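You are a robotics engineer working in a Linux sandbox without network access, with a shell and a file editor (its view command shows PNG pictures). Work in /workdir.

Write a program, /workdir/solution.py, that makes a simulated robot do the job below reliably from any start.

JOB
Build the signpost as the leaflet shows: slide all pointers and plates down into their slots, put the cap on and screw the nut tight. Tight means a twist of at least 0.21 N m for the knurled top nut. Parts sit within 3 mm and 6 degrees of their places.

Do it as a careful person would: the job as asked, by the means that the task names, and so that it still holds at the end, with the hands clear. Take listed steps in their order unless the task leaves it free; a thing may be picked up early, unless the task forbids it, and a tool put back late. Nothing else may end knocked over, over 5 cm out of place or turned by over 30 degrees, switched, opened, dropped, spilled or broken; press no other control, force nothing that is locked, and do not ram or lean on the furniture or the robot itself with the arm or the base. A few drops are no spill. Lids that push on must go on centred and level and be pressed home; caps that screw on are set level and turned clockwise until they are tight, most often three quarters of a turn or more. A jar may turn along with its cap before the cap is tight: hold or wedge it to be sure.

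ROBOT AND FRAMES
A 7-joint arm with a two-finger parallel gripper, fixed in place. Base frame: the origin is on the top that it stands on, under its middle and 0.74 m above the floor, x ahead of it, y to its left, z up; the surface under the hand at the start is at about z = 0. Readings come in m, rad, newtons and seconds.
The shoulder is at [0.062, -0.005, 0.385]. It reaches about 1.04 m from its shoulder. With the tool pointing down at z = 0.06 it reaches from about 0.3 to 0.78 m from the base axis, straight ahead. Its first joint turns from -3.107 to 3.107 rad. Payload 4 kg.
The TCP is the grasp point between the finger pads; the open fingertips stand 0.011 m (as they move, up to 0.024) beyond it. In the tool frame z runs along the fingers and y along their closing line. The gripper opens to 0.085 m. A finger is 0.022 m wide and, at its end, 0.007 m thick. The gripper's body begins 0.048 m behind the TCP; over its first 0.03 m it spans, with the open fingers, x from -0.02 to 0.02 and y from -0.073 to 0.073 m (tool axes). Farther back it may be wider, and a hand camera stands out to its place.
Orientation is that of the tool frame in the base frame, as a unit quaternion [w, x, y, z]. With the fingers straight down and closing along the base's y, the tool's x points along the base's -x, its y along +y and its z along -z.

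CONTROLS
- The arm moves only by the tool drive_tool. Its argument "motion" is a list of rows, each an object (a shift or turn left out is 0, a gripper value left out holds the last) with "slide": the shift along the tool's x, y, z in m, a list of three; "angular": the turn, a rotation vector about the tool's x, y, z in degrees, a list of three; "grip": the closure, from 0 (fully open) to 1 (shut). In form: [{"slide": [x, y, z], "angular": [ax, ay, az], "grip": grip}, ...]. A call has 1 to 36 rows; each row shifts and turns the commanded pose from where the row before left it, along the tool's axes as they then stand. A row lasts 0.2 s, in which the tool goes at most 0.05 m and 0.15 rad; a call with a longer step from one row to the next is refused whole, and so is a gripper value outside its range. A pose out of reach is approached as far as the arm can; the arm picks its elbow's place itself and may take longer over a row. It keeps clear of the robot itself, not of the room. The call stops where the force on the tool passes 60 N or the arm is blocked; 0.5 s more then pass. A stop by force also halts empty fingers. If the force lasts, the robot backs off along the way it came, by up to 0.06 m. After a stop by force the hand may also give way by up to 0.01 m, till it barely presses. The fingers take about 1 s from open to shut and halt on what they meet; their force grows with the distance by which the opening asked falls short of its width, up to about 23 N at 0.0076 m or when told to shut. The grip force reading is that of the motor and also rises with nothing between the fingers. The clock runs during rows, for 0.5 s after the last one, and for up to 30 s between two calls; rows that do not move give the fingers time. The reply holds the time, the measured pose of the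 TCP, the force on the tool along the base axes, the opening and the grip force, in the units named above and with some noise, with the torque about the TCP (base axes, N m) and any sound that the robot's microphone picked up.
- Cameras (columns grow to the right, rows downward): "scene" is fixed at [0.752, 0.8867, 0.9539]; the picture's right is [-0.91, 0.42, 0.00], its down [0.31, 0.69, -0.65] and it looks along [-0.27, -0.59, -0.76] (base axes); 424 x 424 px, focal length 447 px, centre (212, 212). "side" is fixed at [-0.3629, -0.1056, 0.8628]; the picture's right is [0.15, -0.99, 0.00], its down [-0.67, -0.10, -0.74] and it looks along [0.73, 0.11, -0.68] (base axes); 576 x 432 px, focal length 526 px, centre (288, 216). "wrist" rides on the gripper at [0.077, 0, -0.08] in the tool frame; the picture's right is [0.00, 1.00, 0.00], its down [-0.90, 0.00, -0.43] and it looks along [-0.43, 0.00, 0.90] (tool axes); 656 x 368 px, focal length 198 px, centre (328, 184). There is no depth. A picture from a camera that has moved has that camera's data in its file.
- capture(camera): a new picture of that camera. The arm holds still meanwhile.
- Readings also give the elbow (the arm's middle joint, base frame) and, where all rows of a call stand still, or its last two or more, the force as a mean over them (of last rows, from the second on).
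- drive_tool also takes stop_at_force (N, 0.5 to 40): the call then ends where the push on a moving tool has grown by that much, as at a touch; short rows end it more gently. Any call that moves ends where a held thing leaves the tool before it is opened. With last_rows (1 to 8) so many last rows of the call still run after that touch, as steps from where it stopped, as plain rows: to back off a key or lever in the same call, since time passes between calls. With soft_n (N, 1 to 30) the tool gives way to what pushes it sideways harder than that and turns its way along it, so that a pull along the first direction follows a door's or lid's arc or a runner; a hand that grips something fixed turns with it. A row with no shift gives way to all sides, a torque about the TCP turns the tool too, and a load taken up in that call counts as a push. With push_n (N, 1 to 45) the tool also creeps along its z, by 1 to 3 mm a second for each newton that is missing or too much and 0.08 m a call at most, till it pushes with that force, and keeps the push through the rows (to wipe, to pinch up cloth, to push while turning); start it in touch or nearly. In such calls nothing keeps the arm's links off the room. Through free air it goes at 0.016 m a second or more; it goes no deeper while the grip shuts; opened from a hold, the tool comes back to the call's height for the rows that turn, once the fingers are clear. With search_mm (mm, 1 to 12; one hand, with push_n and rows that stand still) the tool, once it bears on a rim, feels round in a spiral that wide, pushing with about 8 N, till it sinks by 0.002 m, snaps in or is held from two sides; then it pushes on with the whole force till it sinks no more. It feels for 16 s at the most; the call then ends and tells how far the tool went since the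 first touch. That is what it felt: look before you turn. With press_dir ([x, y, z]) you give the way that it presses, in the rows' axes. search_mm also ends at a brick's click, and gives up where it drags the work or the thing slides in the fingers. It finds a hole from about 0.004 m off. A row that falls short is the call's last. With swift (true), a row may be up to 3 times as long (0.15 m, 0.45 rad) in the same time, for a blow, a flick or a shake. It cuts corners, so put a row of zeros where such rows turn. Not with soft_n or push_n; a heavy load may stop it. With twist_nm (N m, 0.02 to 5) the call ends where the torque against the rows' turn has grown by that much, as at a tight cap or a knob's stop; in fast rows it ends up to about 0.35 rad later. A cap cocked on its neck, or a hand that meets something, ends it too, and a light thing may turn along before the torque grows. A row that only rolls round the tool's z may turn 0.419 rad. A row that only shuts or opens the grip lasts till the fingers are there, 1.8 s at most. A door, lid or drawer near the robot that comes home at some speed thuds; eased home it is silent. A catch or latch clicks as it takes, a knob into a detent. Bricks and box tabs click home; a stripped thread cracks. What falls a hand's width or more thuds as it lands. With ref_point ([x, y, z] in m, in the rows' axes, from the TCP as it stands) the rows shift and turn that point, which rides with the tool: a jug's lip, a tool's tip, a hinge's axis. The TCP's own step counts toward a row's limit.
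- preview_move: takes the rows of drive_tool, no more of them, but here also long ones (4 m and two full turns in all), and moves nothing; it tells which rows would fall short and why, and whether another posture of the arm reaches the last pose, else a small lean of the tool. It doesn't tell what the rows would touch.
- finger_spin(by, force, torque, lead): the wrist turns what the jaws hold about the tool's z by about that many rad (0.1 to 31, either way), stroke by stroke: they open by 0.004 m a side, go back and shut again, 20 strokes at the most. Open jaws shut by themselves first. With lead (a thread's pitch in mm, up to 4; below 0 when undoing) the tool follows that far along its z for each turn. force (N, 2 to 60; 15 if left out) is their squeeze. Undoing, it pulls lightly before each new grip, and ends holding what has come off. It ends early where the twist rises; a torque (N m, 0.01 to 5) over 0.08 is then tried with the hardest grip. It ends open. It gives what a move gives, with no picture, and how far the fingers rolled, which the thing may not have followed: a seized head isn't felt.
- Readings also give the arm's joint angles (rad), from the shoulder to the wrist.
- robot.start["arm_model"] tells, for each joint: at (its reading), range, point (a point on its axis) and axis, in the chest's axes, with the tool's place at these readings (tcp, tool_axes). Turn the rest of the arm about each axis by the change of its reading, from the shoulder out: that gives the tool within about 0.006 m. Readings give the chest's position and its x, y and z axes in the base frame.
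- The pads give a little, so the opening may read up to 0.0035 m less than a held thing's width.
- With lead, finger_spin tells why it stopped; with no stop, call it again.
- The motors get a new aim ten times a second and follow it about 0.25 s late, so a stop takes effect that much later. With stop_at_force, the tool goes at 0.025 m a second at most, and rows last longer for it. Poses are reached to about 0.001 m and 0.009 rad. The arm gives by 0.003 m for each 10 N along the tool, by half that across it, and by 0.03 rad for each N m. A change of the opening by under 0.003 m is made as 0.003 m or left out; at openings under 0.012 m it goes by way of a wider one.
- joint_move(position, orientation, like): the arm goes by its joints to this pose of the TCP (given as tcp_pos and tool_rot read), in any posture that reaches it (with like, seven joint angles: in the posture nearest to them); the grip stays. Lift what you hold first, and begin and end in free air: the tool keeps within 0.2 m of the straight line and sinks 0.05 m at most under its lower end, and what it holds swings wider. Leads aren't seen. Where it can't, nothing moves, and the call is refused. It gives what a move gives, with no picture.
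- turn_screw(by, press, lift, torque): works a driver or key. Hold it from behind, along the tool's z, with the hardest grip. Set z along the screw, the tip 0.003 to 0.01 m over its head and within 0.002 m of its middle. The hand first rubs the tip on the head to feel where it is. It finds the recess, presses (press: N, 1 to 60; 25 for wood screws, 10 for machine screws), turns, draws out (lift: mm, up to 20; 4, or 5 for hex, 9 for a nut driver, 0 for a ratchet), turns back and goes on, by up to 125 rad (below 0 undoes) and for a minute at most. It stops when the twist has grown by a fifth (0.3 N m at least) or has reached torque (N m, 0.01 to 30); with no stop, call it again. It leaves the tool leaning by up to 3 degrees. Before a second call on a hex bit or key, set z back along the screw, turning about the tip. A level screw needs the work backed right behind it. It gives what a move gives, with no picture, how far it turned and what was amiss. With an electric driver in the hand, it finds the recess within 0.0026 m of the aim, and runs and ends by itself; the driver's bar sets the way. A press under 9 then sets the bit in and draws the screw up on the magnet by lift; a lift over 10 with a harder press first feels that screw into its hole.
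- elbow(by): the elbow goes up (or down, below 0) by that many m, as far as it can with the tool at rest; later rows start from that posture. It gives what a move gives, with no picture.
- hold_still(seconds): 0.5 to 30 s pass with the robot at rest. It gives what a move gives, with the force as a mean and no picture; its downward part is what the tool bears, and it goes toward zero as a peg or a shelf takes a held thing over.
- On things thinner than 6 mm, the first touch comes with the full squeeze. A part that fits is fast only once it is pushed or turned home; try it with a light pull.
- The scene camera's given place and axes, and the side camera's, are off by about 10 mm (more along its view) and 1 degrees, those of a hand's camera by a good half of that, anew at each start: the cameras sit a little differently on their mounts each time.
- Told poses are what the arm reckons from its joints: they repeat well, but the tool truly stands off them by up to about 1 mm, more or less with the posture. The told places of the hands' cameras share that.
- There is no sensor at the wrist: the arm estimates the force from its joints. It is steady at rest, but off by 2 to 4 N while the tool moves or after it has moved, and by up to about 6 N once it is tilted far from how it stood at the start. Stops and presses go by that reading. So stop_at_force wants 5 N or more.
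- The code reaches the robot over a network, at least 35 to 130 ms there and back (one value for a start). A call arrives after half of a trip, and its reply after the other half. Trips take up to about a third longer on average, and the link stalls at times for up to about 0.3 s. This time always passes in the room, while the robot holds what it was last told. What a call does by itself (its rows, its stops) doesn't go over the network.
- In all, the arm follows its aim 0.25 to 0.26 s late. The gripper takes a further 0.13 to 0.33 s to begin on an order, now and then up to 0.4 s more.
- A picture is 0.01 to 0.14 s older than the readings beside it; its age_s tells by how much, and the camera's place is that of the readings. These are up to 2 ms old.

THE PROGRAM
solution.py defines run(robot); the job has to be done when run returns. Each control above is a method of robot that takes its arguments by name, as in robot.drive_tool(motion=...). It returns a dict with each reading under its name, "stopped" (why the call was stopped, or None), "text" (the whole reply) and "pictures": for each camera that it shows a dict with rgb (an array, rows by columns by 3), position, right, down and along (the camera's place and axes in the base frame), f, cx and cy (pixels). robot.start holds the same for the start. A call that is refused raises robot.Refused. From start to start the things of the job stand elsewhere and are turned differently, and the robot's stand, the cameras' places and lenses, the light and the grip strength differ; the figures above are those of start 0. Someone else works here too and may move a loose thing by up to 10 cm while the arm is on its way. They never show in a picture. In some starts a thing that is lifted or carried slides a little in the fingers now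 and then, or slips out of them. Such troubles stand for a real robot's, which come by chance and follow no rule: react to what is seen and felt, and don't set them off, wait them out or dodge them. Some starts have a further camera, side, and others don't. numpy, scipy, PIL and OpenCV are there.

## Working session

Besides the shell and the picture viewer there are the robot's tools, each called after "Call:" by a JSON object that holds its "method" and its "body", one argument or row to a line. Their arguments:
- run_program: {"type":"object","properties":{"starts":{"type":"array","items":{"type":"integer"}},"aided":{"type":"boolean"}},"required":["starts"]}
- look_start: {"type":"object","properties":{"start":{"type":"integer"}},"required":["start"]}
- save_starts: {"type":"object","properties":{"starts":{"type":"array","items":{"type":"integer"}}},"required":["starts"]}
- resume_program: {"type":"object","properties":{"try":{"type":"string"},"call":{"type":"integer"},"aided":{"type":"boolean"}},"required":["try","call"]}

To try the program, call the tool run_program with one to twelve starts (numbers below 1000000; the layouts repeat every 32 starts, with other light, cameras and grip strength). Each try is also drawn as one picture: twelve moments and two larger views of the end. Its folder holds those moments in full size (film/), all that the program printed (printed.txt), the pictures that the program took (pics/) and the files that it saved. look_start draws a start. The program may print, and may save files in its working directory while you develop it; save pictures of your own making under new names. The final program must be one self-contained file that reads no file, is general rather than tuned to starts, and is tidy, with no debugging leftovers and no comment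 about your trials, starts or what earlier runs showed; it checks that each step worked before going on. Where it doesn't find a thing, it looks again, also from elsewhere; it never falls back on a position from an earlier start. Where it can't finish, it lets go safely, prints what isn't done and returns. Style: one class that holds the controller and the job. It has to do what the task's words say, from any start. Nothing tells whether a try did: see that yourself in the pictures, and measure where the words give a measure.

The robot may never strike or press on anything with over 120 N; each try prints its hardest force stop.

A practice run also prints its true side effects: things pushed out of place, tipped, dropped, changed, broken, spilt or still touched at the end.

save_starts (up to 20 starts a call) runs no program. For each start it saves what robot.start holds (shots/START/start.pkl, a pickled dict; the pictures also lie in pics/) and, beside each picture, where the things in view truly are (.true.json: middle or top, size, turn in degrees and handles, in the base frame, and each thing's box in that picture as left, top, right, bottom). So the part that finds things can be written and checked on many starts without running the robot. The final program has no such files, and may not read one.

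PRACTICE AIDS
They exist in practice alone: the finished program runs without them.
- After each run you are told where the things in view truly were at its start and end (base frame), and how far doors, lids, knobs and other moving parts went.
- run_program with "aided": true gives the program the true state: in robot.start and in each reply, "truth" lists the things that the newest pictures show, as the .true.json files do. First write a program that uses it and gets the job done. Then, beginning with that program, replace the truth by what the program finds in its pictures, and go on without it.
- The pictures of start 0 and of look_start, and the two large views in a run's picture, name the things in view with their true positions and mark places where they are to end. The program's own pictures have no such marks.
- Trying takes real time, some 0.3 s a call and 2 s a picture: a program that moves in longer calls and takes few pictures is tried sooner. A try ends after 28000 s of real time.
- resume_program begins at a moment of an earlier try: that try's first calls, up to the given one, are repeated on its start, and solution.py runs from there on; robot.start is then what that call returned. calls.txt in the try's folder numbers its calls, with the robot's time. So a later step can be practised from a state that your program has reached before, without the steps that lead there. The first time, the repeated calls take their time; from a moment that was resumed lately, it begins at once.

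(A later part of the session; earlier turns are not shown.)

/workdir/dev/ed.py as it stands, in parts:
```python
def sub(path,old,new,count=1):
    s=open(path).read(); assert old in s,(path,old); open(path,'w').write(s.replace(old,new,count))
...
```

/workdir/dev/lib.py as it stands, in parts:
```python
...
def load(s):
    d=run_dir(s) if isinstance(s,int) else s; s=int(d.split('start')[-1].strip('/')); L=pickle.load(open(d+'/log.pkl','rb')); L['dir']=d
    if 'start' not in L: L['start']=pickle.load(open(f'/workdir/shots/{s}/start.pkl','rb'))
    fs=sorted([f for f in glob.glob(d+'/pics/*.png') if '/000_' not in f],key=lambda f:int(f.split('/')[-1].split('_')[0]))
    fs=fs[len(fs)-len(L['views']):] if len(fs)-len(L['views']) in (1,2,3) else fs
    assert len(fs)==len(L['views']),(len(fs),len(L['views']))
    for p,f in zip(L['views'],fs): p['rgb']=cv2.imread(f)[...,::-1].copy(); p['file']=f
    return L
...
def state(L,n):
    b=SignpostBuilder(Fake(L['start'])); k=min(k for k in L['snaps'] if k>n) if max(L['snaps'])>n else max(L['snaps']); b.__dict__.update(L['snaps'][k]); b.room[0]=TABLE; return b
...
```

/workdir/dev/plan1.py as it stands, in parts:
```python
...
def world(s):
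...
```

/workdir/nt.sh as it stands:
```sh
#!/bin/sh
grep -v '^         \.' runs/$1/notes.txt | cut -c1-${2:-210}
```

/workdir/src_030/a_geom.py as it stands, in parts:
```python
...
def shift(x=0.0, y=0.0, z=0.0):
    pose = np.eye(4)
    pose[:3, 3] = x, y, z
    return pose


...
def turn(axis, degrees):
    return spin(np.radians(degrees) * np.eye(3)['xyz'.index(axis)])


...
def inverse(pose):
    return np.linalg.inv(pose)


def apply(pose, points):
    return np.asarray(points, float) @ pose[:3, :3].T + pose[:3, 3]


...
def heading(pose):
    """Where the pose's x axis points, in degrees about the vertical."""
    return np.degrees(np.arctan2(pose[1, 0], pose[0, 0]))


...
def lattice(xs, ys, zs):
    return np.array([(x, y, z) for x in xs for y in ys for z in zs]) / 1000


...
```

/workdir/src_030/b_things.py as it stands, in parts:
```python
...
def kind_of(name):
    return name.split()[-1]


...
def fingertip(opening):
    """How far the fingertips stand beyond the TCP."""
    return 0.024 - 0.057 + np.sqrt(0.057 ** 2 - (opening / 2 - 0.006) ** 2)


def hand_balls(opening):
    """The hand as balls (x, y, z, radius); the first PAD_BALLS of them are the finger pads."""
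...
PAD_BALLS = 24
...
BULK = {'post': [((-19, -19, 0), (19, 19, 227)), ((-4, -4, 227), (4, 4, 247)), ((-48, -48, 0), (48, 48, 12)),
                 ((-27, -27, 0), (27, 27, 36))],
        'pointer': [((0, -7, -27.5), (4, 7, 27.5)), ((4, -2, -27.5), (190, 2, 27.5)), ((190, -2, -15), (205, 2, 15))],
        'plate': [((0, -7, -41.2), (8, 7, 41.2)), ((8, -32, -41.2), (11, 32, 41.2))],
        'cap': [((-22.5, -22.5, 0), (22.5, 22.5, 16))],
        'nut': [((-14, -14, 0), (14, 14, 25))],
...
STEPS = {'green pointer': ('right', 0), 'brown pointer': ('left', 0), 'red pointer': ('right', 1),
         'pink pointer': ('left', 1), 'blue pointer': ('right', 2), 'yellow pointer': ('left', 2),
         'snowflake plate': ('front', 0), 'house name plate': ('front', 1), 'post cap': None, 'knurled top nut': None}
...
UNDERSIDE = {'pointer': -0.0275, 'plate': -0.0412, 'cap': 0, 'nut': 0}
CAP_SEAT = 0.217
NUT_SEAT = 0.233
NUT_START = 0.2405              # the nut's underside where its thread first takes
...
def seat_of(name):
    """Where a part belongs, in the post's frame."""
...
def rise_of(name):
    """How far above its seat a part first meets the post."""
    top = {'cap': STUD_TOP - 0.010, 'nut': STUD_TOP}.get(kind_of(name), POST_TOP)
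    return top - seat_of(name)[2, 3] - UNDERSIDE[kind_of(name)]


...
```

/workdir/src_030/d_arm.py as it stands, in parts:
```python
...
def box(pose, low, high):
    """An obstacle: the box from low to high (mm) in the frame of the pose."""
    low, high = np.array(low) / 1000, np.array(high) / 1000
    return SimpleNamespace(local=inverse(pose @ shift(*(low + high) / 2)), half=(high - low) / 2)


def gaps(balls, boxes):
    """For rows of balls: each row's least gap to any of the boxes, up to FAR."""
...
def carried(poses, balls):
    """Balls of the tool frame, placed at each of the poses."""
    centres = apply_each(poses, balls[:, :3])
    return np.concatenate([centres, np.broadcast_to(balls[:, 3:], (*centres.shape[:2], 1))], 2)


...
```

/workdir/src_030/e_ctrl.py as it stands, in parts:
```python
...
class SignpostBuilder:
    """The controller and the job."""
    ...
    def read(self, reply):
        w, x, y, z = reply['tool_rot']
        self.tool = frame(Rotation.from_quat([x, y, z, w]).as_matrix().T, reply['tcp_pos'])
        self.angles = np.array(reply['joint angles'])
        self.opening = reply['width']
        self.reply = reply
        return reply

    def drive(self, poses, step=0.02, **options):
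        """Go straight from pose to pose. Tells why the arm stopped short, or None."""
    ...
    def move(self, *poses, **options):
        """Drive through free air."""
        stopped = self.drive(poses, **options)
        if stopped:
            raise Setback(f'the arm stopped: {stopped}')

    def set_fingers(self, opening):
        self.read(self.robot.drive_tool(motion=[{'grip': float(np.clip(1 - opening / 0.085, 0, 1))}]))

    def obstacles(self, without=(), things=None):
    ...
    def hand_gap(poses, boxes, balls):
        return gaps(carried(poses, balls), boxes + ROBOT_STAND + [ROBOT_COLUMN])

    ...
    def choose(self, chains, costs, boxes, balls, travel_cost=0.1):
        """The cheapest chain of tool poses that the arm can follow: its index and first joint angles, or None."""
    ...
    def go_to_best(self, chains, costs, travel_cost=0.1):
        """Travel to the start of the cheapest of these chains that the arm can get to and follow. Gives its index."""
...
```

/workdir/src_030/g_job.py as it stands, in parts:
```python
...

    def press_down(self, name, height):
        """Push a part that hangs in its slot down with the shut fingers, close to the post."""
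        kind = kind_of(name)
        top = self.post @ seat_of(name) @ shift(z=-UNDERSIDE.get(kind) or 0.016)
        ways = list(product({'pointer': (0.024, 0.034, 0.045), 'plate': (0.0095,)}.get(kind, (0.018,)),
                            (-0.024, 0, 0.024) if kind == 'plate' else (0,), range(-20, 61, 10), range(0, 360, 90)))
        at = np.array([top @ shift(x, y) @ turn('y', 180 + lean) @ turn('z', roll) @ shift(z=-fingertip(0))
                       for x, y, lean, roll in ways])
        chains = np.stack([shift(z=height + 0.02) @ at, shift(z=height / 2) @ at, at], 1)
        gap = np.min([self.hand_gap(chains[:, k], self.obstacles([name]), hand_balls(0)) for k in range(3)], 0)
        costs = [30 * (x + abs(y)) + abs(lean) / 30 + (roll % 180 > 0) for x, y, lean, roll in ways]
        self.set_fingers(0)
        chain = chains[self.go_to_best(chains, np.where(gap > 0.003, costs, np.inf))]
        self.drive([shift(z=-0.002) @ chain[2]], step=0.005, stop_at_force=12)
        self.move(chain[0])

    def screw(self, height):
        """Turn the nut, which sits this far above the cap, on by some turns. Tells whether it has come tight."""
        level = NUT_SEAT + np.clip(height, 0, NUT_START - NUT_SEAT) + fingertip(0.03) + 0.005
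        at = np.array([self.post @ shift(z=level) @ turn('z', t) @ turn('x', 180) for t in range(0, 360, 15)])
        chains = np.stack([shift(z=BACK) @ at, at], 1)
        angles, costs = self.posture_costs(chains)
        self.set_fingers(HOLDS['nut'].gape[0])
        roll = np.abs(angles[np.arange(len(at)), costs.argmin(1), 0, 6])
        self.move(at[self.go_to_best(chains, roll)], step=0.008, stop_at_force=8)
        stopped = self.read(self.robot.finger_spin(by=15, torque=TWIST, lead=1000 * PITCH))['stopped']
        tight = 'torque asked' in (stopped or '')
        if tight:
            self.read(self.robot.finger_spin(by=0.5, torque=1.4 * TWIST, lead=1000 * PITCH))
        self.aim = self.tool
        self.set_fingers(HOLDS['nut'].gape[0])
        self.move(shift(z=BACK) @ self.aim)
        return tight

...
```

```bash
cd /workdir && grep -h " height " runs/02[5-9]*/notes.txt runs/030*/notes.txt | grep -v "nut" | awk '{for(i=1;i<=NF;i++) if($i=="height"){k=i}; s=""; for(i=k+1;i<=NF;i++){ if($i ~ /^d\[/) break; s=s" "$i}; print s}' | awk '{h=$NF; $NF=""; if(h=="None"|| h+0>2) print $0, h}' | sort | uniq -c; ls runs | tail -40; cat dev/trace.py; cat dev/debug.py; cat dev/plan1.py
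```

```text
     21 brown pointer  71
      1 brown pointer  74
     20 brown pointer  96
      2 green pointer  72
      1 green pointer  74
      1 pink pointer  22
      1 pink pointer  23
      1 pink pointer  24
      2 red pointer  22
      1 red pointer  23
      1 red pointer  50
022_start9
023_start1
023_start12
023_start13
023_start19
023_start2
023_start20
023_start3
023_start4
023_start5
023_start9
024_start2
025_start2
026_start2
027_start2
028_start4
029_start10
029_start11
029_start14
029_start15
029_start16
029_start18
029_start19
029_start20
029_start21
029_start24
029_start25
029_start6
030_start39
030_start40
030_start49
030_start50
030_start54
030_start55
030_start56
030_start59
030_start60
030_start61
030_start62
030_start63
import traceback
np.set_printoptions(suppress=True,linewidth=200)
def mm(step): return np.round(np.array(step)*[1e3,1e3,1e3,57.3,57.3,57.3],1)
def mid_true(n,P): return apply(P,{'pointer':[.1025,0,0],'plate':[.0055,0,0],'cap':[0,0,.008],'nut':[0,0,.0125],'rack':[0,0,.014],'stand':[0,0,.013],'leaflet':[0,0,.1325]}[kind_of(n)])
def versus(b,n,P):
    t=b.robot.truth.get(n)
    if P is None: return 'None'
    if t is None: return str((mid_true(n,P)*1000).round())
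    per={'cap':90,'nut':1e-9,'stand':180}.get(kind_of(n),360)
    return 'd%s yaw%.0f tilt%.0f/%s'%(((mid_true(n,P)-t['centre'])*1000).round().astype(int),(heading(P)-t['yaw']+per/2)%per-per/2,angle_between(P[:3,2],UP),t['tilt'])
def hs(kind,h):
    H=HOLDS[kind]; g=H.grip[h]; z=-g[:3,2]
    return '(x%.0f z%.0f l%.0f%s%s%s)'%(g[0,3]*1000,g[2,3]*1000,np.degrees(np.arctan2(z[0],np.hypot(z[1],z[2]))),'' if H.fits[h] else '*',' edge' if kind=='pointer' and H.width[h]>.01 else ' T' if H.width[h]<.0039 else '',' tip' if H.tipped[h,2,2]<1 else '')
def wrap(name,after):
    f=getattr(SignpostBuilder,name)
    def g(b,*a,**k):
        r=f(b,*a,**k)
        try: after(b,r,*a,**k)
        except Exception: note(traceback.format_exc())
        return r
    setattr(SignpostBuilder,name,g)
def snap(b):
    return {k:(dict(v) if isinstance(v,dict) else list(v) if isinstance(v,list) else v) for k,v in vars(b).items() if k in('post','mount','things','done','held','on_post','in_hand','grasped','hold','room','aim','tool','angles','opening')}
SNAPS={}
NOMINAL=frame([[0,1,0],[-.903,0,-.4297],[-.4297,0,.903]],[.077,0,-.08])
wrap('find_post',lambda b,r:note(b.robot.n,'post',b.post[:2,3].round(4),round(heading(b.post),1),'lens',mm(step_of(inverse(NOMINAL)@b.mount))))
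wrap('refine_post',lambda b,r,v:note(b.robot.n,'post',b.post[:2,3].round(4),round(heading(b.post),1),'lens',mm(step_of(inverse(NOMINAL)@b.mount))))
SC={}; RU={}
_ru=legibility
def legibility(v,n,P):
    r=_ru(v,n,P); RU[n]='%.2f/%.2f'%tuple(r.max(0)); return r
wrap('search',lambda b,r,n,v:SC.__setitem__(n,round(float(r[0]),2)))
def off(b,n):
    t=b.robot.truth.get(n); P=b.things.get(n)
    return P is None or SC[n]<.45 or (t is not None and np.abs(mid_true(n,P)-t['centre']).max()>.012)
wrap('survey',lambda b,r,v,names:note(b.robot.n,'survey',*['| '+n[:5]+' %.2f '%SC[n]+versus(b,n,b.things.get(n)) for n in names if len(names)==1 or off(b,n)]))
wrap('press_down',lambda b,r,n,h:note(b.robot.n,'PRESSED',n,h))
wrap('screw',lambda b,r,h:note(b.robot.n,' screw',r))
wrap('locate',lambda b,r,n:note(b.robot.n,'locate',n,versus(b,n,b.things.get(n)),SC[n],RU.get(n,'')))
wrap('gauge',lambda b,r:note(b.robot.n,' gauge',hs(kind_of(b.held),b.hold),'w',b.opening,mm(step_of(b.in_hand@HOLDS[kind_of(b.held)].grip[b.hold])),versus(b,b.held,b.tool@b.in_hand),'m',*MATCH) or MATCH.clear())
MATCH=[]
_bf=between_fingers
def between_fingers(*a):
    r=_bf(*a); MATCH.append(round(r[0],2)); return r
wrap('let_go',lambda b,r,P:note(b.robot.n,' let go'))
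wrap('height_on_post',lambda b,r,n:note(b.robot.n,'height',n,r and round(r*1000),versus(b,n,b.post@seat_of(n))))
IN=[None]
_feel=SignpostBuilder.feel_in
def feel(b,seat,depth):
    IN[0]=seat; IN[1:]=[[]]
    try: return _feel(b,seat,depth)
    finally:
        IN[0]=None; note(b.robot.n,'  steps',len(IN[1]),'sight',*SIGHT); SIGHT.clear()
        for l in IN[1]: print('         .',l,file=NOTES)
SignpostBuilder.feel_in=feel
SIGHT=[]
wrap('sight_post',lambda b,r,v:SIGHT.append((r@(b.post@IN[0])[:3,:3]*1000).round(1)[:2]))
def stepped(b,r):
    if IN[0] is None: return
    foot=shift(z=UNDERSIDE[kind_of(b.held)]); G=b.post@shift(z=rise_of(b.held))@IN[0]@foot
    IN[1].append('%d %s lag%s F%s'%(b.robot.n,mm(step_of(inverse(G)@b.tool@b.in_hand@foot)),((b.tool[:3,3]-b.aim[:3,3])@G[:3,:3]*1000).round(1),(np.array(b.reply['force'])@G[:3,:3]).round(1)))
wrap('check_grip',stepped)
_rec=SignpostBuilder.recover
def rec(b):
    import sys; e=sys.exc_info()[1]
    note(b.robot.n,'SETBACK',str(e).replace('; the commanded pose is now the measured one',''),'@',' '.join(f.name for f in traceback.extract_tb(e.__traceback__) if f.name not in('g','feel','attempt'))); _rec(b)
SignpostBuilder.recover=rec
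wrap('explore',lambda b,r,*a:note(b.robot.n,'  explored',r and len(r)))
wrap('drag',lambda b,r,n:note(b.robot.n,'DRAGGED',n,b.things[n][:3,3].round(3)))
wrap('park',lambda b,r:note(b.robot.n,' parked'))
wrap('in_the_way',lambda b,r,n:r and note(b.robot.n,'in the way of',n,':',r))
_read=SignpostBuilder.read
def read_(b,reply):
    SNAPS[getattr(b.robot,'n',0)]=snap(b); return _read(b,reply)
SignpostBuilder.read=read_
def finish(b):
    save({'post':b.post,'mount':b.mount,'truth':b.robot.truth,'snaps':SNAPS,'start':{k:v for k,v in b.robot.start.items() if k not in('pictures','truth')}}); note('end',len(b.done))

_lk=likeness
def likeness(v,sh,c,P):
    r=_lk(v,sh,c,P); LK[:]=[round(float(r),2),len(v),round(float(edge_match(v[0],sh,P,P[None])[0]),2) if len(v)==1 else None]; return r
LK=[]
wrap('pick',lambda b,r,n,v,e:note(b.robot.n,' picked',hs(kind_of(n),b.hold),'last',LK))


# ======== dev only
import pickle, time
LOG=[]
T0=time.time()
NOTES=open('notes.txt','w')
def note(*a): print('[%4.0f|%4.0f]'%(LAST.get('clock',0),time.time()-T0),*a,file=NOTES,flush=True)
LAST={}
class Spy:
    def __init__(s,r): s.r=r; s.start=r.start; s.Refused=r.Refused; s.n=0; s.truth={t['name']:t for t in r.start.get('truth',[])}
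    def __getattr__(s,name):
        def call(**k):
            try: rep=getattr(s.r,name)(**k)
            except s.r.Refused as e:
                note('REFUSED',name,e,'from',np.round(LAST['joint angles'],2),'to',np.round(k.get('like',[0]),2),np.round(k.get('position',[0]),3)); raise
            s.n+=1
            if 'clock' in rep: LAST.update(rep)
            if name=='joint_move' and not rep.get('stopped') and np.abs(np.array(rep['joint angles'])-k['like']).max()>.12: note('call',s.n,'POSTURE',np.round(k['like'],2),np.round(rep['joint angles'],2))
            for t in rep.get('truth',[]): s.truth[t['name']]=t
            if name=='capture':
                p=dict(list(rep['pictures'].values())[0]); p['cam']=k['camera']; p['n']=s.n; p['truth']=rep.get('truth'); p['reply']={a:b for a,b in LAST.items() if a not in('pictures','truth','text')}
                p['rgb']=None; LOG.append(p)
            if rep.get('sound') or 'sound' in rep.get('text',''): note('call',s.n,'SOUND',[l for l in rep['text'].split('\n') if 'sound' in l])
            if rep.get('stopped'): note('call',s.n,name,'STOPPED',rep['stopped'])
            return rep
        return call
def save(extra):
    pickle.dump({'views':LOG,**extra},open('log.pkl','wb'))

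def angle_between(a,b): return np.degrees(np.arccos(np.clip(np.dot(a,b),-1,1)))
exec(open('/workdir/dev/lib.py').read())
def world(s):
    L=load(s)
    if L['post'] is None: return None,None
    b=SignpostBuilder(Fake(L['start'])); P=b.post=L['post']; b.mount=frame([[0,1,0],[-.903,0,-.4297],[-.4297,0,.903]],[.077,0,-.08])
    b.room=[TABLE,box(P,(-2000,430,0),(2000,1000,2000))]+[box(P,*bd) for bd in BULK['post']]
    for n,t in L['truth'].items():
        if n in STEPS:
            Q=truth_pose(t)
            if t['tilt']>45 or t['tilt']>3:
                vs=[wrist_view(L,p) for p in L['views'] if p['cam']=='wrist']; rng=np.random.default_rng(0)
                sc,R=place_at(vs,n,shift(*t['centre'][:2])@turn('z',t['yaw']),rng)
                Q=R@turn('x',180*(R[2,2]<-.7)) if np.linalg.norm(middle_of(n,R)-t['centre'])<.008 else Q@turn('x',90*(t['tilt']>45))
            b.things[n]=Q
    b.things['leaflet']=truth_pose(L['truth']['leaflet'])@shift(z=-.1325)
    b.things['plate stand']=truth_pose(L['truth']['plate stand'])@shift(z=-.013)
    R={tuple(np.round(t['centre'],1)):t for p in L['views'] for t in p['truth'] or [] if t['name']=='pointer stand'}
    for n,t in zip(('first rack','second rack'),R.values()): b.things[n]=truth_pose(t)@shift(z=-.014)
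    return L,b
def hs(kind,h):
    H=HOLDS[kind]; g=H.grip[h]; z=-g[:3,2]
    return '(x%.0f l%.0f%s%s%s)'%(g[0,3]*1000,np.degrees(np.arctan2(z[0],np.hypot(z[1],z[2]))),'' if H.fits[h] else '*',' edge' if kind=='pointer' and H.width[h]>.01 else ' T' if H.width[h]<.0039 else '',' tip' if H.tipped[h,2,2]<1 else '')
def sim_pick(b,n,extra):
    ch,c=b.pick_costs(n,b.things[n],b.obstacles([n])); k=b.choose(ch,c+extra,b.obstacles(),hand_balls(.05))
    if k is None: raise Setback('NOHOLD '+n)
    b.held,b.hold,b.in_hand=n,k[0],inverse(HOLDS[kind_of(n)].grip[k[0]]); b.angles=k[1]; b.tool=ch[k[0],2]; b.opening=HOLDS[kind_of(n)].width[k[0]]
    return hs(kind_of(n),k[0])
def sim_park(b):
    ch,c,ps=b.parking_costs(b.held,b.hold_costs(b.held)[0]); k=b.choose(ch,c,b.obstacles(),b.own_balls(),.3)
    if k is None: raise Setback('NOPARK '+b.held)
    b.things[b.held]=ps[k[0]]; b.held=None; b.angles=k[1]
    return 'park%.0f'%c[k[0]]
if __name__=='__main__':
  for s in eval(sys.argv[1]):
    L,b=world(s)
    if b is None: continue
    out=[]; t0=time.time()
    for n in STEPS:
        o=n[:3]+':'
        try:
            for _ in range(5):
                x=b.in_the_way(n)
                if not x: break
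                o+='[clear '+x[:5]+sim_pick(b,x,SETTING_DOWN[kind_of(x)].min(0))+sim_park(b)+']'
            for _ in range(4):
                hc,w=b.hold_costs(n)
                o+=sim_pick(b,n,hc)
                if w[b.hold]<REGRASP+1: break
                o+=sim_park(b)
            else: raise Setback('NOGOOD')
            ch,c,ways=b.ways_in(n,[inverse(b.in_hand)],HOLDS[kind_of(n)].gape[b.hold]); k=b.choose(ch,c,b.obstacles(),b.own_balls())
            if k is None: raise Setback('NOWAYIN')
            o+='%.0f'%(ways[k[0]][2]*1000)
        except (Setback,StopIteration) as e: o+=' !!'+repr(e)
        b.held=None; b.things[n]=b.post@seat_of(n); b.done.append(n); out+=[o]*('park' in o or '!!' in o)
    print(s,'%.0fs'%(time.time()-t0),' '.join(out),flush=True)
```

```bash
cd /workdir && export OMP_NUM_THREADS=1 OPENBLAS_NUM_THREADS=1 && python - <<'E'
exec(open('dev/ed.py').read())
s=open('src/g_job.py').read()
a=s.index("    def press_down"); b=s.index("    def screw")
new='''    def press_down(self, name, height):
        """Push a part that hangs in its slot down with the shut fingers, close to the post."""
        kind, seat, balls = kind_of(name), self.post @ seat_of(name), hand_balls(0)
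        ways = list(product(PRESS_AT[kind], range(0, 360, 30), range(0, 91, 15), range(0, 360, 90)))
        at = np.array([seat @ shift(*spot) @ turn('z', side) @ turn('y', 180 + lean) @ turn('z', roll)
                       for spot, side, lean, roll in ways]) @ shift(z=0.007 - fingertip(0))
        chains = np.stack([shift(z=up) @ at for up in (height + 0.03, height / 2 + 0.008, 0.008)], 1)
        gap = np.min([self.hand_gap(chains[:, k], self.obstacles([name]), balls) for k in range(3)]
                     + [gaps(carried(chains[:, 2], balls[PAD_BALLS:]), [box(seat, *b) for b in BULK[kind]])], 0)
        costs = [30 * spot[0] + lean / 40 + abs(np.sin(np.radians(side)) * np.sin(np.radians(2 * lean)))
                 + 0.5 * (side > 0) for spot, side, lean, _ in ways]
        self.set_fingers(0)
        index = self.go_to_best(chains, np.where(gap > 0.003, costs + np.maximum(0, 1 - gap / 0.012), np.inf))
        self.drive([shift(z=0.004) @ at[index]], step=0.005, stop_at_force=12)
        self.move(chains[index, 0])

'''
open('src/g_job.py','w').write(s[:a]+new+s[b:])
sub('src/b_things.py',"CAP_SEAT = 0.217\n","""PRESS_AT = {'pointer': lattice((24, 34, 45, 60), [0], [27.5]), 'plate': lattice((9.5, 14), (-28, 28), [41.2]),
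            'cap': lattice((-18, 18), (-18, 18), [16])}
CAP_SEAT = 0.217
""")
E
cat > dev/p2.py <<'E'
exec(open('/workdir/dev/plan1.py').read().split("if __name__")[0])
class Stop(Exception): pass
def gtb(b,chains,costs,travel_cost=.1):
    k=b.choose(chains,np.array(costs),b.obstacles(),hand_balls(0))
    if k is None: raise Stop('NONE')
    P=inverse(b.post@seat_of(b.on_post))@chains[k[0],2]; z=-P[:3,2]; tip=apply(P,[0,0,fingertip(0)-.007])
    raise Stop('x%.0f,l%.0f,a%.0f'%(tip[0]*1e3,np.degrees(np.arccos(z[2].clip(-1,1))),np.degrees(np.arctan2(z[1],z[0]))))
SignpostBuilder.go_to_best=gtb; SignpostBuilder.set_fingers=lambda *a:None
for s in eval(sys.argv[1]):
    L,b=world(s)
    if b is None: continue
    out=[]; t0=time.time()
    for n in list(STEPS)[:-1]:
        h=max(rise_of(n)-.055,.005) if kind_of(n)=='pointer' else .006
        b.on_post=n; b.things[n]=shift(z=h)@b.post@seat_of(n)
        try: b.press_down(n,h)
        except Stop as e: out.append(n[:3]+':'+str(e))
        b.things[n]=b.post@seat_of(n); b.done.append(n)
    print(s,'%.0fs'%(time.time()-t0),' '.join(out),flush=True)
E
(python dev/p2.py 'range(0,32,2)' > tmp/p2a.txt 2>&1 &) ; timeout 560 python dev/p2.py 'range(1,32,2)' > tmp/p2b.txt 2>&1; sleep 5; cat tmp/p2a.txt tmp/p2b.txt
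```

```text
0 4s gre:x34,l30,a0 bro:x34,l30,a-0 red:x34,l0,a-180 pin:x34,l0,a180 blu:x34,l0,a-180 yel:x34,l0,a180 sno:x14,l75,a-30 hou:x14,l75,a-30 pos:x-18,l0,a-180
2 4s gre:x34,l30,a0 bro:x34,l30,a0 red:x34,l0,a-180 pin:x34,l0,a180 blu:x34,l0,a-180 yel:x34,l0,a180 sno:x14,l75,a-30 hou:x14,l75,a-30 pos:x-18,l0,a-180
4 4s gre:x34,l30,a-0 bro:x34,l30,a-0 red:x34,l0,a180 pin:x34,l0,a180 blu:x34,l0,a180 yel:x34,l0,a180 sno:x14,l75,a-30 hou:x14,l75,a-30 pos:x-18,l0,a180
6 4s gre:x45,l15,a-0 bro:x34,l30,a0 red:x34,l0,a-180 pin:x34,l0,a-180 blu:x34,l0,a-180 yel:x34,l0,a-180 sno:x14,l75,a30 hou:x14,l75,a30 pos:x-18,l0,a-180
8 4s gre:x34,l30,a-0 bro:x34,l30,a-0 red:x34,l0,a-180 pin:x34,l0,a-180 blu:x34,l0,a-180 yel:x34,l0,a-180 sno:x14,l75,a-30 hou:x14,l75,a-30 pos:x-18,l0,a-180
10 4s gre:x34,l30,a0 bro:x34,l30,a30 red:x34,l0,a180 pin:x34,l0,a180 blu:x34,l0,a180 yel:x34,l0,a180 sno:x14,l75,a-30 hou:x14,l90,a-60 pos:x-18,l0,a180
12 4s gre:x34,l30,a-0 bro:x34,l45,a30 red:x34,l15,a-0 pin:x34,l15,a90 blu:x34,l0,a180 yel:x34,l0,a180 sno:x14,l75,a-30 hou:x14,l75,a-30 pos:x-18,l0,a180
14 4s gre:x45,l15,a0 bro:x34,l30,a0 red:x34,l0,a180 pin:x34,l0,a180 blu:x34,l0,a180 yel:x34,l0,a180 sno:x14,l75,a-30 hou:x14,l90,a-30 pos:x-18,l0,a180
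16 4s gre:x34,l30,a-0 bro:x34,l30,a-0 red:x34,l0,a-180 pin:x34,l0,a-180 blu:x34,l0,a-180 yel:x34,l0,a-180 sno:x14,l75,a-30 hou:x14,l75,a-30 pos:x-18,l0,a-180
18 4s gre:x34,l30,a-0 bro:x34,l30,a-0 red:x34,l0,a180 pin:x34,l0,a180 blu:x34,l0,a180 yel:x34,l0,a180 sno:x14,l75,a30 hou:x14,l75,a30 pos:x-18,l0,a180
20 4s gre:x45,l15,a0 bro:x34,l30,a0 red:x34,l0,a-180 pin:x34,l0,a-180 blu:x34,l0,a-180 yel:x34,l0,a-180 sno:x14,l75,a30 hou:x14,l75,a30 pos:x-18,l0,a-180
22 4s gre:x34,l30,a-0 bro:x34,l30,a-0 red:x34,l0,a-180 pin:x34,l0,a-180 blu:x34,l0,a-180 yel:x34,l0,a-180 sno:x14,l75,a-30 hou:x14,l75,a-30 pos:x-18,l0,a-180
24 4s gre:x34,l30,a-0 bro:x45,l15,a0 red:x34,l0,a180 pin:x34,l0,a180 blu:x34,l0,a180 yel:x34,l0,a180 sno:x14,l75,a-30 hou:x14,l75,a-30 pos:x-18,l0,a180
26 4s gre:x45,l15,a0 bro:x34,l30,a-0 red:x34,l0,a180 pin:x34,l0,a180 blu:x34,l0,a180 yel:x34,l0,a180 sno:x14,l75,a30 hou:x14,l75,a30 pos:x-18,l0,a180
28 4s gre:x45,l15,a-0 bro:x34,l30,a0 red:x34,l0,a-180 pin:x34,l0,a180 blu:x34,l0,a-180 yel:x34,l0,a180 sno:x14,l75,a-30 hou:x14,l75,a-30 pos:x-18,l0,a-180
1 4s gre:x45,l15,a0 bro:x34,l30,a0 red:x34,l0,a-180 pin:x34,l0,a-180 blu:x34,l0,a-180 yel:x34,l0,a-180 sno:x14,l75,a30 hou:x14,l75,a30 pos:x-18,l0,a-180
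3 4s gre:x34,l30,a-0 bro:x34,l30,a-0 red:x34,l0,a180 pin:x34,l0,a180 blu:x34,l0,a180 yel:x34,l0,a180 sno:x14,l75,a30 hou:x14,l75,a30 pos:x-18,l0,a180
5 4s gre:x34,l30,a-0 bro:x34,l45,a30 red:x34,l15,a0 pin:x34,l15,a90 blu:x34,l0,a180 yel:x34,l0,a180 sno:x14,l75,a-30 hou:x14,l90,a-60 pos:x-18,l0,a180
7 4s gre:x34,l30,a-0 bro:x34,l30,a-0 red:x34,l0,a180 pin:x34,l0,a180 blu:x34,l0,a180 yel:x34,l0,a180 sno:x14,l75,a30 hou:x14,l75,a30 pos:x-18,l0,a180
9 4s gre:x34,l30,a-0 bro:x34,l30,a-0 red:x34,l0,a180 pin:x34,l0,a180 blu:x34,l0,a180 yel:x34,l0,a180 sno:x14,l75,a-30 hou:x14,l75,a-30 pos:x-18,l0,a180
11 4s gre:x45,l15,a-0 bro:x34,l30,a0 red:x34,l0,a-180 pin:x34,l0,a-180 blu:x34,l0,a-180 yel:x34,l0,a-180 sno:x14,l75,a30 hou:x14,l75,a30 pos:x-18,l0,a-180
15 4s gre:x34,l30,a0 bro:x60,l15,a60 red:x34,l0,a180 pin:x34,l0,a-180 blu:x34,l0,a180 yel:x34,l0,a-180 sno:x14,l75,a-30 hou:x14,l75,a-30 pos:x-18,l0,a180
17 4s gre:x45,l15,a0 bro:x45,l15,a0 red:x34,l0,a180 pin:x34,l0,a180 blu:x34,l0,a180 yel:x34,l0,a180 sno:x14,l75,a-30 hou:x14,l75,a-30 pos:x-18,l0,a180
19 4s gre:x45,l15,a-0 bro:x34,l30,a-0 red:x34,l0,a180 pin:x34,l0,a180 blu:x34,l0,a180 yel:x34,l0,a180 sno:x14,l75,a-30 hou:x14,l75,a-30 pos:x-18,l0,a180
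21 4s gre:x34,l30,a0 bro:x34,l30,a0 red:x34,l0,a-180 pin:x34,l0,a180 blu:x34,l0,a-180 yel:x34,l0,a180 sno:x14,l75,a-30 hou:x14,l75,a-30 pos:x-18,l0,a-180
23 4s gre:x34,l30,a-0 bro:x34,l45,a30 red:x34,l30,a-0 pin:x34,l45,a30 blu:x34,l15,a-0 yel:x34,l15,a180 sno:x14,l75,a-30 hou:x14,l75,a-30 pos:x-18,l0,a-180
25 4s gre:x34,l30,a0 bro:x34,l30,a0 red:x34,l0,a180 pin:x34,l0,a180 blu:x34,l0,a180 yel:x34,l0,a180 sno:x14,l75,a-30 hou:x14,l75,a-30 pos:x-18,l0,a180
27 4s gre:x34,l30,a0 bro:x45,l15,a0 red:x34,l0,a-180 pin:x34,l0,a-180 blu:x34,l0,a-180 yel:x34,l0,a-180 sno:x14,l75,a-30 hou:x14,l75,a-30 pos:x-18,l0,a-180
29 4s gre:x34,l30,a0 bro:x34,l45,a60 red:x34,l15,a-0 pin:x34,l15,a90 blu:x34,l0,a180 yel:x34,l15,a180 sno:x14,l75,a-30 hou:x14,l75,a-30 pos:x-18,l0,a180
31 4s gre:x45,l15,a-0 bro:x34,l30,a-0 red:x34,l0,a-180 pin:x34,l15,a-0 blu:x34,l0,a-180 yel:x34,l0,a180 sno:x14,l75,a-30 hou:x14,l75,a-30 pos:x-18,l0,a-180
```

```bash
cd /workdir && export OMP_NUM_THREADS=1 OPENBLAS_NUM_THREADS=1 && ./nt.sh 030_start62 | sed -n 12,24p; cat > dev/p3.py <<'E'
exec(open('/workdir/dev/p2.py').read().split("for s in eval")[0])
for run,n,h in (('030_start56',177,.071),('030_start62',139,.096)):
    L=pickle.load(open(f'/workdir/runs/{run}/log.pkl','rb')); b=state(L,n); print(b.on_post,b.post[:2,3],heading(b.post),b.things[b.on_post][:3,3])
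    for hh in (h,.03,.01):
        try: b.press_down(b.on_post,hh)
        except Stop as e: print(hh,e)
E
python dev/p3.py
```

```text
[ 188| 505] 74  gauge (x42 z19 l-0) w 0.004 [-0.2  0.4  0.4  0.1 -0.1  0.1] d[ 0  0 -1] yaw-0 tilt0/0 m 0.87
[ 197| 519] 86   steps 8 sight [0.2 0.2] [0.1 0.7] [0.2 0.3]
[ 205| 529] 89  let go
[ 210| 534] 92 height green pointer 72 d[  1   0 -72] yaw-0 tilt0/1
[ 224| 550] call 96 drive_tool STOPPED stopped in row 19: the force on the tool changed by as much as was asked; the commanded pose now lies on the row's line, as far along as the tool got
[ 226| 551] 97 PRESSED green pointer 0.072
[ 231| 559] 100 height green pointer -1 d[1 0 2] yaw-0 tilt0/1
[ 246| 591] 105 locate brown pointer d[ 0 -1 -1] yaw-0 tilt1/0 0.69 0.81/0.60
[ 266| 614] 113  picked (x32 z25 l10) last [0.35, 1, 0.47]
[ 276| 630] 121  gauge (x32 z25 l10) w 0.004 [-0.6  0.3  0.6  0.  -0.2  0.1] d[ 1 -1  0] yaw-0 tilt0/0 m 0.76
[ 284| 643] 132   steps 7 sight [-0.   0.3] [-0.2  0.4] [-0.1  0.4]
[ 291| 651] 135  let go
[ 297| 657] 139 height brown pointer 96 d[  0   0 -96] yaw-0 tilt0/1
brown pointer [0.2596057  0.29895706] 90.07823666366383 [0.25962154 0.28735707 0.1485    ]
0.071 x45,l15,a0
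0.03 x45,l15,a0
0.01 x45,l15,a0
brown pointer [0.26077504 0.19971648] 89.66720631481903 [0.26070766 0.18811667 0.1735    ]
0.096 x34,l30,a30
0.03 x34,l30,a30
0.01 x34,l30,a30
```

```bash
cd /workdir && grep -h " locate " runs/0[12]*/notes.txt runs/030*/notes.txt | grep -v "tilt[0-9]/[0-3] " | sed 's/^\[[^]]*\] [0-9]* //' | awk '{print}' | sort | uniq | cut -c1-100 | head -120; cat dev/toss.py
```

```text
SETBACK the arm stopped: the force on the tool passed its limit at 64 N (the readings are from after
locate blue pointer d[ 0  0 -1] yaw-0 tilt90/90
locate blue pointer d[ 0  0 -1] yaw-0 tilt90/90 0.85 0.186
locate blue pointer d[ 0  0 -1] yaw0 tilt0/0
locate blue pointer d[ 0  0 -1] yaw0 tilt99/99
locate blue pointer d[ 0  0 -1] yaw1 tilt89/90
locate blue pointer d[ 0  0 -1] yaw1 tilt90/90
locate blue pointer d[ 0  0 -1] yaw89 tilt90/90 0.77 0.257
locate blue pointer d[ 0  0 -2] yaw-0 tilt90/90 0.79 0.74/0.51
locate blue pointer d[ 0  0 -2] yaw91 tilt90/90 0.82 0.77/0.53
locate blue pointer d[ 0  1 -1] yaw0 tilt0/0
locate blue pointer d[ 0 -1 -1] yaw-0 tilt89/90 0.77 0.71/0.53
locate blue pointer d[ 0 -1 -1] yaw-0 tilt91/90 0.8 0.72/0.52
locate blue pointer d[ 0 -1 -1] yaw-0 tilt98/97 0.76 0.50/0.70
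locate blue pointer d[ 0 -1 -1] yaw0 tilt89/89 0.78 0.51/0.73
locate blue pointer d[ 0 -1 -1] yaw0 tilt89/90 0.8 0.67/0.56
locate blue pointer d[ 0 -1 -1] yaw103 tilt90/90 0.8 0.78/0.52
locate blue pointer d[ 0 -1 -2] yaw0 tilt98/99 0.81 0.50/0.77
locate blue pointer d[ 1  0 -1] yaw-0 tilt0/0
locate blue pointer d[ 1  0 -1] yaw1 tilt90/90
locate blue pointer d[ 1 -1 -1] yaw-0 tilt89/90 0.75 0.54/0.71
locate blue pointer d[ 1 -1 -1] yaw-1 tilt90/90 0.77 0.50/0.74
locate blue pointer d[ 1 -1 -1] yaw-42 tilt90/90 0.8 0.78/0.54
locate blue pointer d[ 1 -1 -2] yaw-0 tilt90/90 0.83 0.72/0.53
locate blue pointer d[ 2 -3 -2] yaw0 tilt98/98 0.78 0.69/0.55
locate blue pointer d[-1  0  0] yaw-0 tilt78/79 0.81 0.73/0.50
locate blue pointer d[-1  0 -1] yaw-0 tilt89/90 0.81 0.71/0.49
locate blue pointer d[-1  0 -1] yaw-11 tilt90/90 0.81 0.70/0.46
locate blue pointer d[-1  0 -1] yaw1 tilt89/90
locate blue pointer d[-1  0 -2] yaw103 tilt90/90 0.82 0.78/0.55
locate blue pointer d[-1  1 -1] yaw-0 tilt90/90 0.85 0.76/0.50
locate blue pointer d[-1  1 -1] yaw0 tilt91/90 0.85 0.70/0.46
locate blue pointer d[-1  1 -2] yaw-1 tilt3/4 0.71 0.212
locate blue pointer d[-1 -1  0] yaw-0 tilt4/4 0.76 0.74/0.52
locate blue pointer d[-1 -1 -1] yaw-0 tilt5/4 0.78 0.73/0.51
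locate blue pointer d[-2 -1 -2] yaw-0 tilt81/81 0.79 0.70/0.49
locate blue pointer d[0 0 0] yaw-0 tilt81/81 0.83 0.148
locate blue pointer d[0 0 0] yaw-0 tilt89/90
locate blue pointer d[0 0 0] yaw0 tilt89/90
locate blue pointer d[0 1 1] yaw0 tilt1/0
locate blue pointer d[1 0 0] yaw0 tilt91/90
locate blue pointer d[1 1 0] yaw-45 tilt90/90 0.84 0.71/0.49
locate blue pointer d[2 0 0] yaw1 tilt0/0
locate brown pointer d[ 0  0 -1] yaw-148 tilt90/90 0.8 0.81/0.59
locate brown pointer d[ 0  0 -1] yaw58 tilt90/90 0.8 0.81/0.61
locate brown pointer d[ 0  1 -1] yaw-0 tilt5/4 0.75 0.81/0.62
locate brown pointer d[ 0  1 -1] yaw1 tilt90/90 0.48 0.81/0.57
locate brown pointer d[ 0  1 -1] yaw6 tilt90/90 0.8 0.80/0.60
locate brown pointer d[ 0 -1  0] yaw-0 tilt104/104 0.64 0.82/0.59
locate brown pointer d[ 0 -1 -1] yaw-0 tilt1/0
locate brown pointer d[ 0 -1 -1] yaw-16 tilt90/90 0.8 0.82/0.59
locate brown pointer d[ 0 -1 -1] yaw1 tilt1/0
locate brown pointer d[ 1  1 -1] yaw0 tilt90/90 0.63 0.57/0.80
locate brown pointer d[ 1 -1  0] yaw0 tilt104/104 0.48 0.31
locate brown pointer d[ 1 -2  0] yaw0 tilt2/0
locate brown pointer d[-1  0  1] yaw-1 tilt82/83 0.72 0.53/0.78
locate brown pointer d[-1  0  1] yaw0 tilt5/176
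locate brown pointer d[-1 -1  1] yaw-1 tilt82/83 0.71 0.80/0.60
locate brown pointer d[-2  0  1] yaw-0 tilt7/7 0.69 0.79/0.62
locate brown pointer d[-2  0 -1] yaw-2 tilt81/83 0.54 0.54/0.79
locate brown pointer d[-3 -1 -1] yaw-2 tilt85/85 0.56 0.59/0.83
locate brown pointer d[-4 -1 -1] yaw-2 tilt85/86 0.57 0.58/0.82
locate brown pointer d[0 0 0] yaw-0 tilt4/4 0.74 0.81/0.63
locate brown pointer d[0 0 0] yaw-0 tilt83/83 0.79 0.58/0.79
locate brown pointer d[0 0 0] yaw0 tilt0/0
locate brown pointer d[0 0 0] yaw1 tilt0/0
locate brown pointer d[0 0 2] yaw-0 tilt87/86 0.54 0.55/0.79
locate green pointer d[ 0  0 -1] yaw0 tilt0/0
locate green pointer d[ 0  1 -1] yaw0 tilt1/0
locate green pointer d[ 0 -1  0] yaw-97 tilt90/90 0.85 0.75/0.59
locate green pointer d[ 0 -1  0] yaw26 tilt90/90 0.8 0.78/0.59
locate green pointer d[ 0 -1 -1] yaw-0 tilt0/0
locate green pointer d[ 0 -1 -1] yaw0 tilt89/90 0.8 0.57/0.76
locate green pointer d[ 0 -2 -1] yaw0 tilt78/78 0.76 -0.177
locate green pointer d[ 1  0 -1] yaw0 tilt0/0
locate green pointer d[ 1 -2 -1] yaw-0 tilt6/6 0.76 0.79/0.61
locate green pointer d[ 1 -4  1] yaw-0 tilt88/91 0.67 0.51/0.62
locate green pointer d[-1  0 -1] yaw-145 tilt90/90 0.84 0.77/0.61
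locate green pointer d[-1  1  1] yaw-1 tilt88/90 0.77 0.78/0.62
locate green pointer d[-1  1 -2] yaw54 tilt90/90 0.84 0.69/0.51
locate green pointer d[-1  2  0] yaw41 tilt90/90 0.81 0.78/0.58
locate green pointer d[-1 -1  1] yaw-0 tilt90/91 0.71 0.54/0.70
locate green pointer d[-1 -3 -2] yaw0 tilt79/78 0.74 -0.164
locate green pointer d[-2  0  1] yaw-0 tilt82/82 0.74 0.75/0.57
locate green pointer d[-3  1  2] yaw0 tilt1/0
locate green pointer d[0 0 0] yaw0 tilt8/8 0.75 0.74/0.59
locate green pointer d[0 1 0] yaw-1 tilt1/0
locate green pointer d[0 2 1] yaw-158 tilt90/90 0.81 0.77/0.58
locate green pointer d[1 5 6] yaw1 tilt91/97 0.66 0.52/0.66
locate house name plate d[ 0  1 -1] yaw-62 tilt90/90 0.83 
locate house name plate d[ 0  1 -1] yaw121 tilt90/90 0.81 
locate house name plate d[ 0 -1  2] yaw1 tilt1/0
locate house name plate d[-1 -1  1] yaw-0 tilt0/0
locate house name plate d[0 0 0] yaw-0 tilt1/0
locate house name plate d[0 0 0] yaw-131 tilt90/90 0.88 
locate house name plate d[0 0 1] yaw0 tilt180/180 0.75 
locate house name plate d[0 1 0] yaw-135 tilt91/90 0.91 
locate house name plate d[0 1 0] yaw0 tilt0/0
locate house name plate d[1 1 0] yaw57 tilt90/90 0.8 
locate knurled top nut d[ 0  0 -1] yaw-0 tilt0/0
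locate knurled top nut d[ 0  0 -1] yaw0 tilt0/0
locate knurled top nut d[ 0  0 -1] yaw0 tilt90/90 0.67 
locate knurled top nut d[ 1  0 -1] yaw-0 tilt180/180 0.96 
locate knurled top nut d[ 1 -1  2] yaw-0 tilt0/90 0.73 
locate knurled top nut d[ 1 -1 -2] yaw-0 tilt0/0
locate knurled top nut d[-1  0  0] yaw0 tilt90/90 0.81 
locate knurled top nut d[-1  0 -1] yaw0 tilt0/0
locate knurled top nut d[-1  0 -1] yaw0 tilt90/90 0.79 
locate knurled top nut d[-1  1  0] yaw-0 tilt0/180 0.69 
locate knurled top nut d[-1  1  0] yaw-0 tilt0/180 0.7 
locate knurled top nut d[-1  1  0] yaw0 tilt0/180 0.69 
locate knurled top nut d[-1  1 -1] yaw-0 tilt0/180 0.7 
locate knurled top nut d[-1 -1  1] yaw0 tilt0/180 0.68 
locate knurled top nut d[0 0 0] yaw0 tilt180/180 0.87 
locate knurled top nut d[0 0 0] yaw0 tilt90/90 0.81 
locate knurled top nut d[0 0 0] yaw0 tilt90/90 0.89 
locate knurled top nut d[0 0 4] yaw0 tilt0/180 0.81 
locate knurled top nut d[0 1 1] yaw-0 tilt0/180 0.72 
locate knurled top nut d[0 1 2] yaw-0 tilt0/180 0.73 
locate knurled top nut d[1 0 0] yaw-0 tilt0/0
def toss(b,name,rot,height,lean=None):
    kind=kind_of(name); H=HOLDS[kind]
    L=np.degrees(np.arccos(-H.grip[:,2,2]))
    b.pick(name,b.locate(name),np.abs(L-lean)/5)
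    lean_way=-H.grip[b.hold][:3,2]*[1,1,0]
    if np.linalg.norm(lean_way)>.1: rot=spin(np.cross(unit(lean_way),UP)*np.radians(rot))
    else: rot=turn('y',rot)
    spots=apply(b.post,np.insert(grid_of((BENCH[0]-.15,.05),(BENCH[1]-.15,.05)),2,0,axis=1)); spots=spots[np.abs(np.linalg.norm(spots,axis=1)-.52)<.13]
    others=[o for o in b.obstacles() if o is not TABLE]
    room=b.hand_gap(np.array([shift(*s) for s in spots]),others,np.array([[0,0,0,.04]]))
    mid=KINDS[kind][3][0].middle
    poses=np.array([shift(*s[:2],height)@turn('z',t)@rot@shift(*-mid) for s in spots for t in range(0,360,30)])
    at=poses@inverse(b.in_hand); ok=b.hand_gap(at,b.obstacles(),b.own_balls())>.006
    k=b.go_to_best(at[:,None],np.where(ok,np.repeat(-40*room,12),np.inf),.1)
    b.set_fingers(.085); b.robot.hold_still(seconds=2)
    b.opening=0
    try: b.check_grip()
    except Setback: pass
    b.opening=.085; b.drive([shift(z=.06)@b.aim]); note(b.robot.n,'TOSSED',name,b.things[name][:3,3].round(3))
```

```bash
cd /workdir && ./nt.sh 030_start40 | grep -n "cap" | head -40
```

```text
109:[1018|1603] 548 locate post cap d[ 0  1 -1] yaw0 tilt0/0 0.85 
114:[1053|1641] 563 locate post cap d[1 1 0] yaw-0 tilt1/0 0.87 
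118:[1091|1693] 582 locate post cap d[ 3  0 -6] yaw-4 tilt1/37 0.56 
119:[1091|1693] 582 SETBACK no hold on the post cap was in reach @ build fetch pick
120:[1105|1711] 588 locate post cap d[ 3  0 -7] yaw-2 tilt1/37 0.65 
122:[1118|1728] 594 locate post cap d[ 0  1 -7] yaw2 tilt1/37 0.66 
124:[1133|1746] 600 locate post cap d[  3  -2 -12] yaw-7 tilt2/37 0.6 
126:[1152|1770] 607 locate post cap d[ 2  0 -9] yaw-1 tilt2/37 0.63 
128:[1166|1789] 613 locate post cap d[ 0  1 -5] yaw2 tilt1/37 0.68 
129:[1166|1789] 613 SETBACK no hold on the post cap was in reach @ build fetch pick
130:[1177|1805] 618 locate post cap d[  3  -1 -12] yaw-5 tilt2/37 0.58 
132:[1196|1828] 625 locate post cap d[ 2  0 -8] yaw-1 tilt1/37 0.64 
134:[1210|1846] 631 locate post cap d[ 0  1 -9] yaw1 tilt2/37 0.67 
136:[1224|1866] 637 locate post cap d[  2  -4 -11] yaw-14 tilt2/37 0.6 
138:[1244|1887] 644 DRAGGED post cap [0.343 0.054 0.001]
139:[1244|1887] 644 SETBACK no hold on the post cap was in reach @ build fetch pick
140:[1265|1913] 653 locate post cap d[ 1 -2 -6] yaw-1 tilt1/37 0.53 
141:[1265|1913] 653 SETBACK no hold on the post cap was in reach @ build fetch pick
142:[1278|1929] 659 locate post cap d[ 2  0 -8] yaw-2 tilt0/37 0.63 
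144:[1292|1946] 665 locate post cap d[ 0  1 -9] yaw1 tilt1/37 0.69 
146:[1306|1965] 671 locate post cap d[  1  -4 -13] yaw-10 tilt2/37 0.62 
148:[1325|1988] 678 locate post cap d[ 2  0 -9] yaw1 tilt1/37 0.62 
150:[1338|2005] 684 locate post cap d[ 1  1 -7] yaw2 tilt1/37 0.68 
152:[1353|2024] 690 locate post cap d[  3  -2 -12] yaw-8 tilt2/37 0.62 
154:[1371|2045] 697 locate post cap d[ 2  0 -8] yaw-3 tilt2/37 0.65 
```

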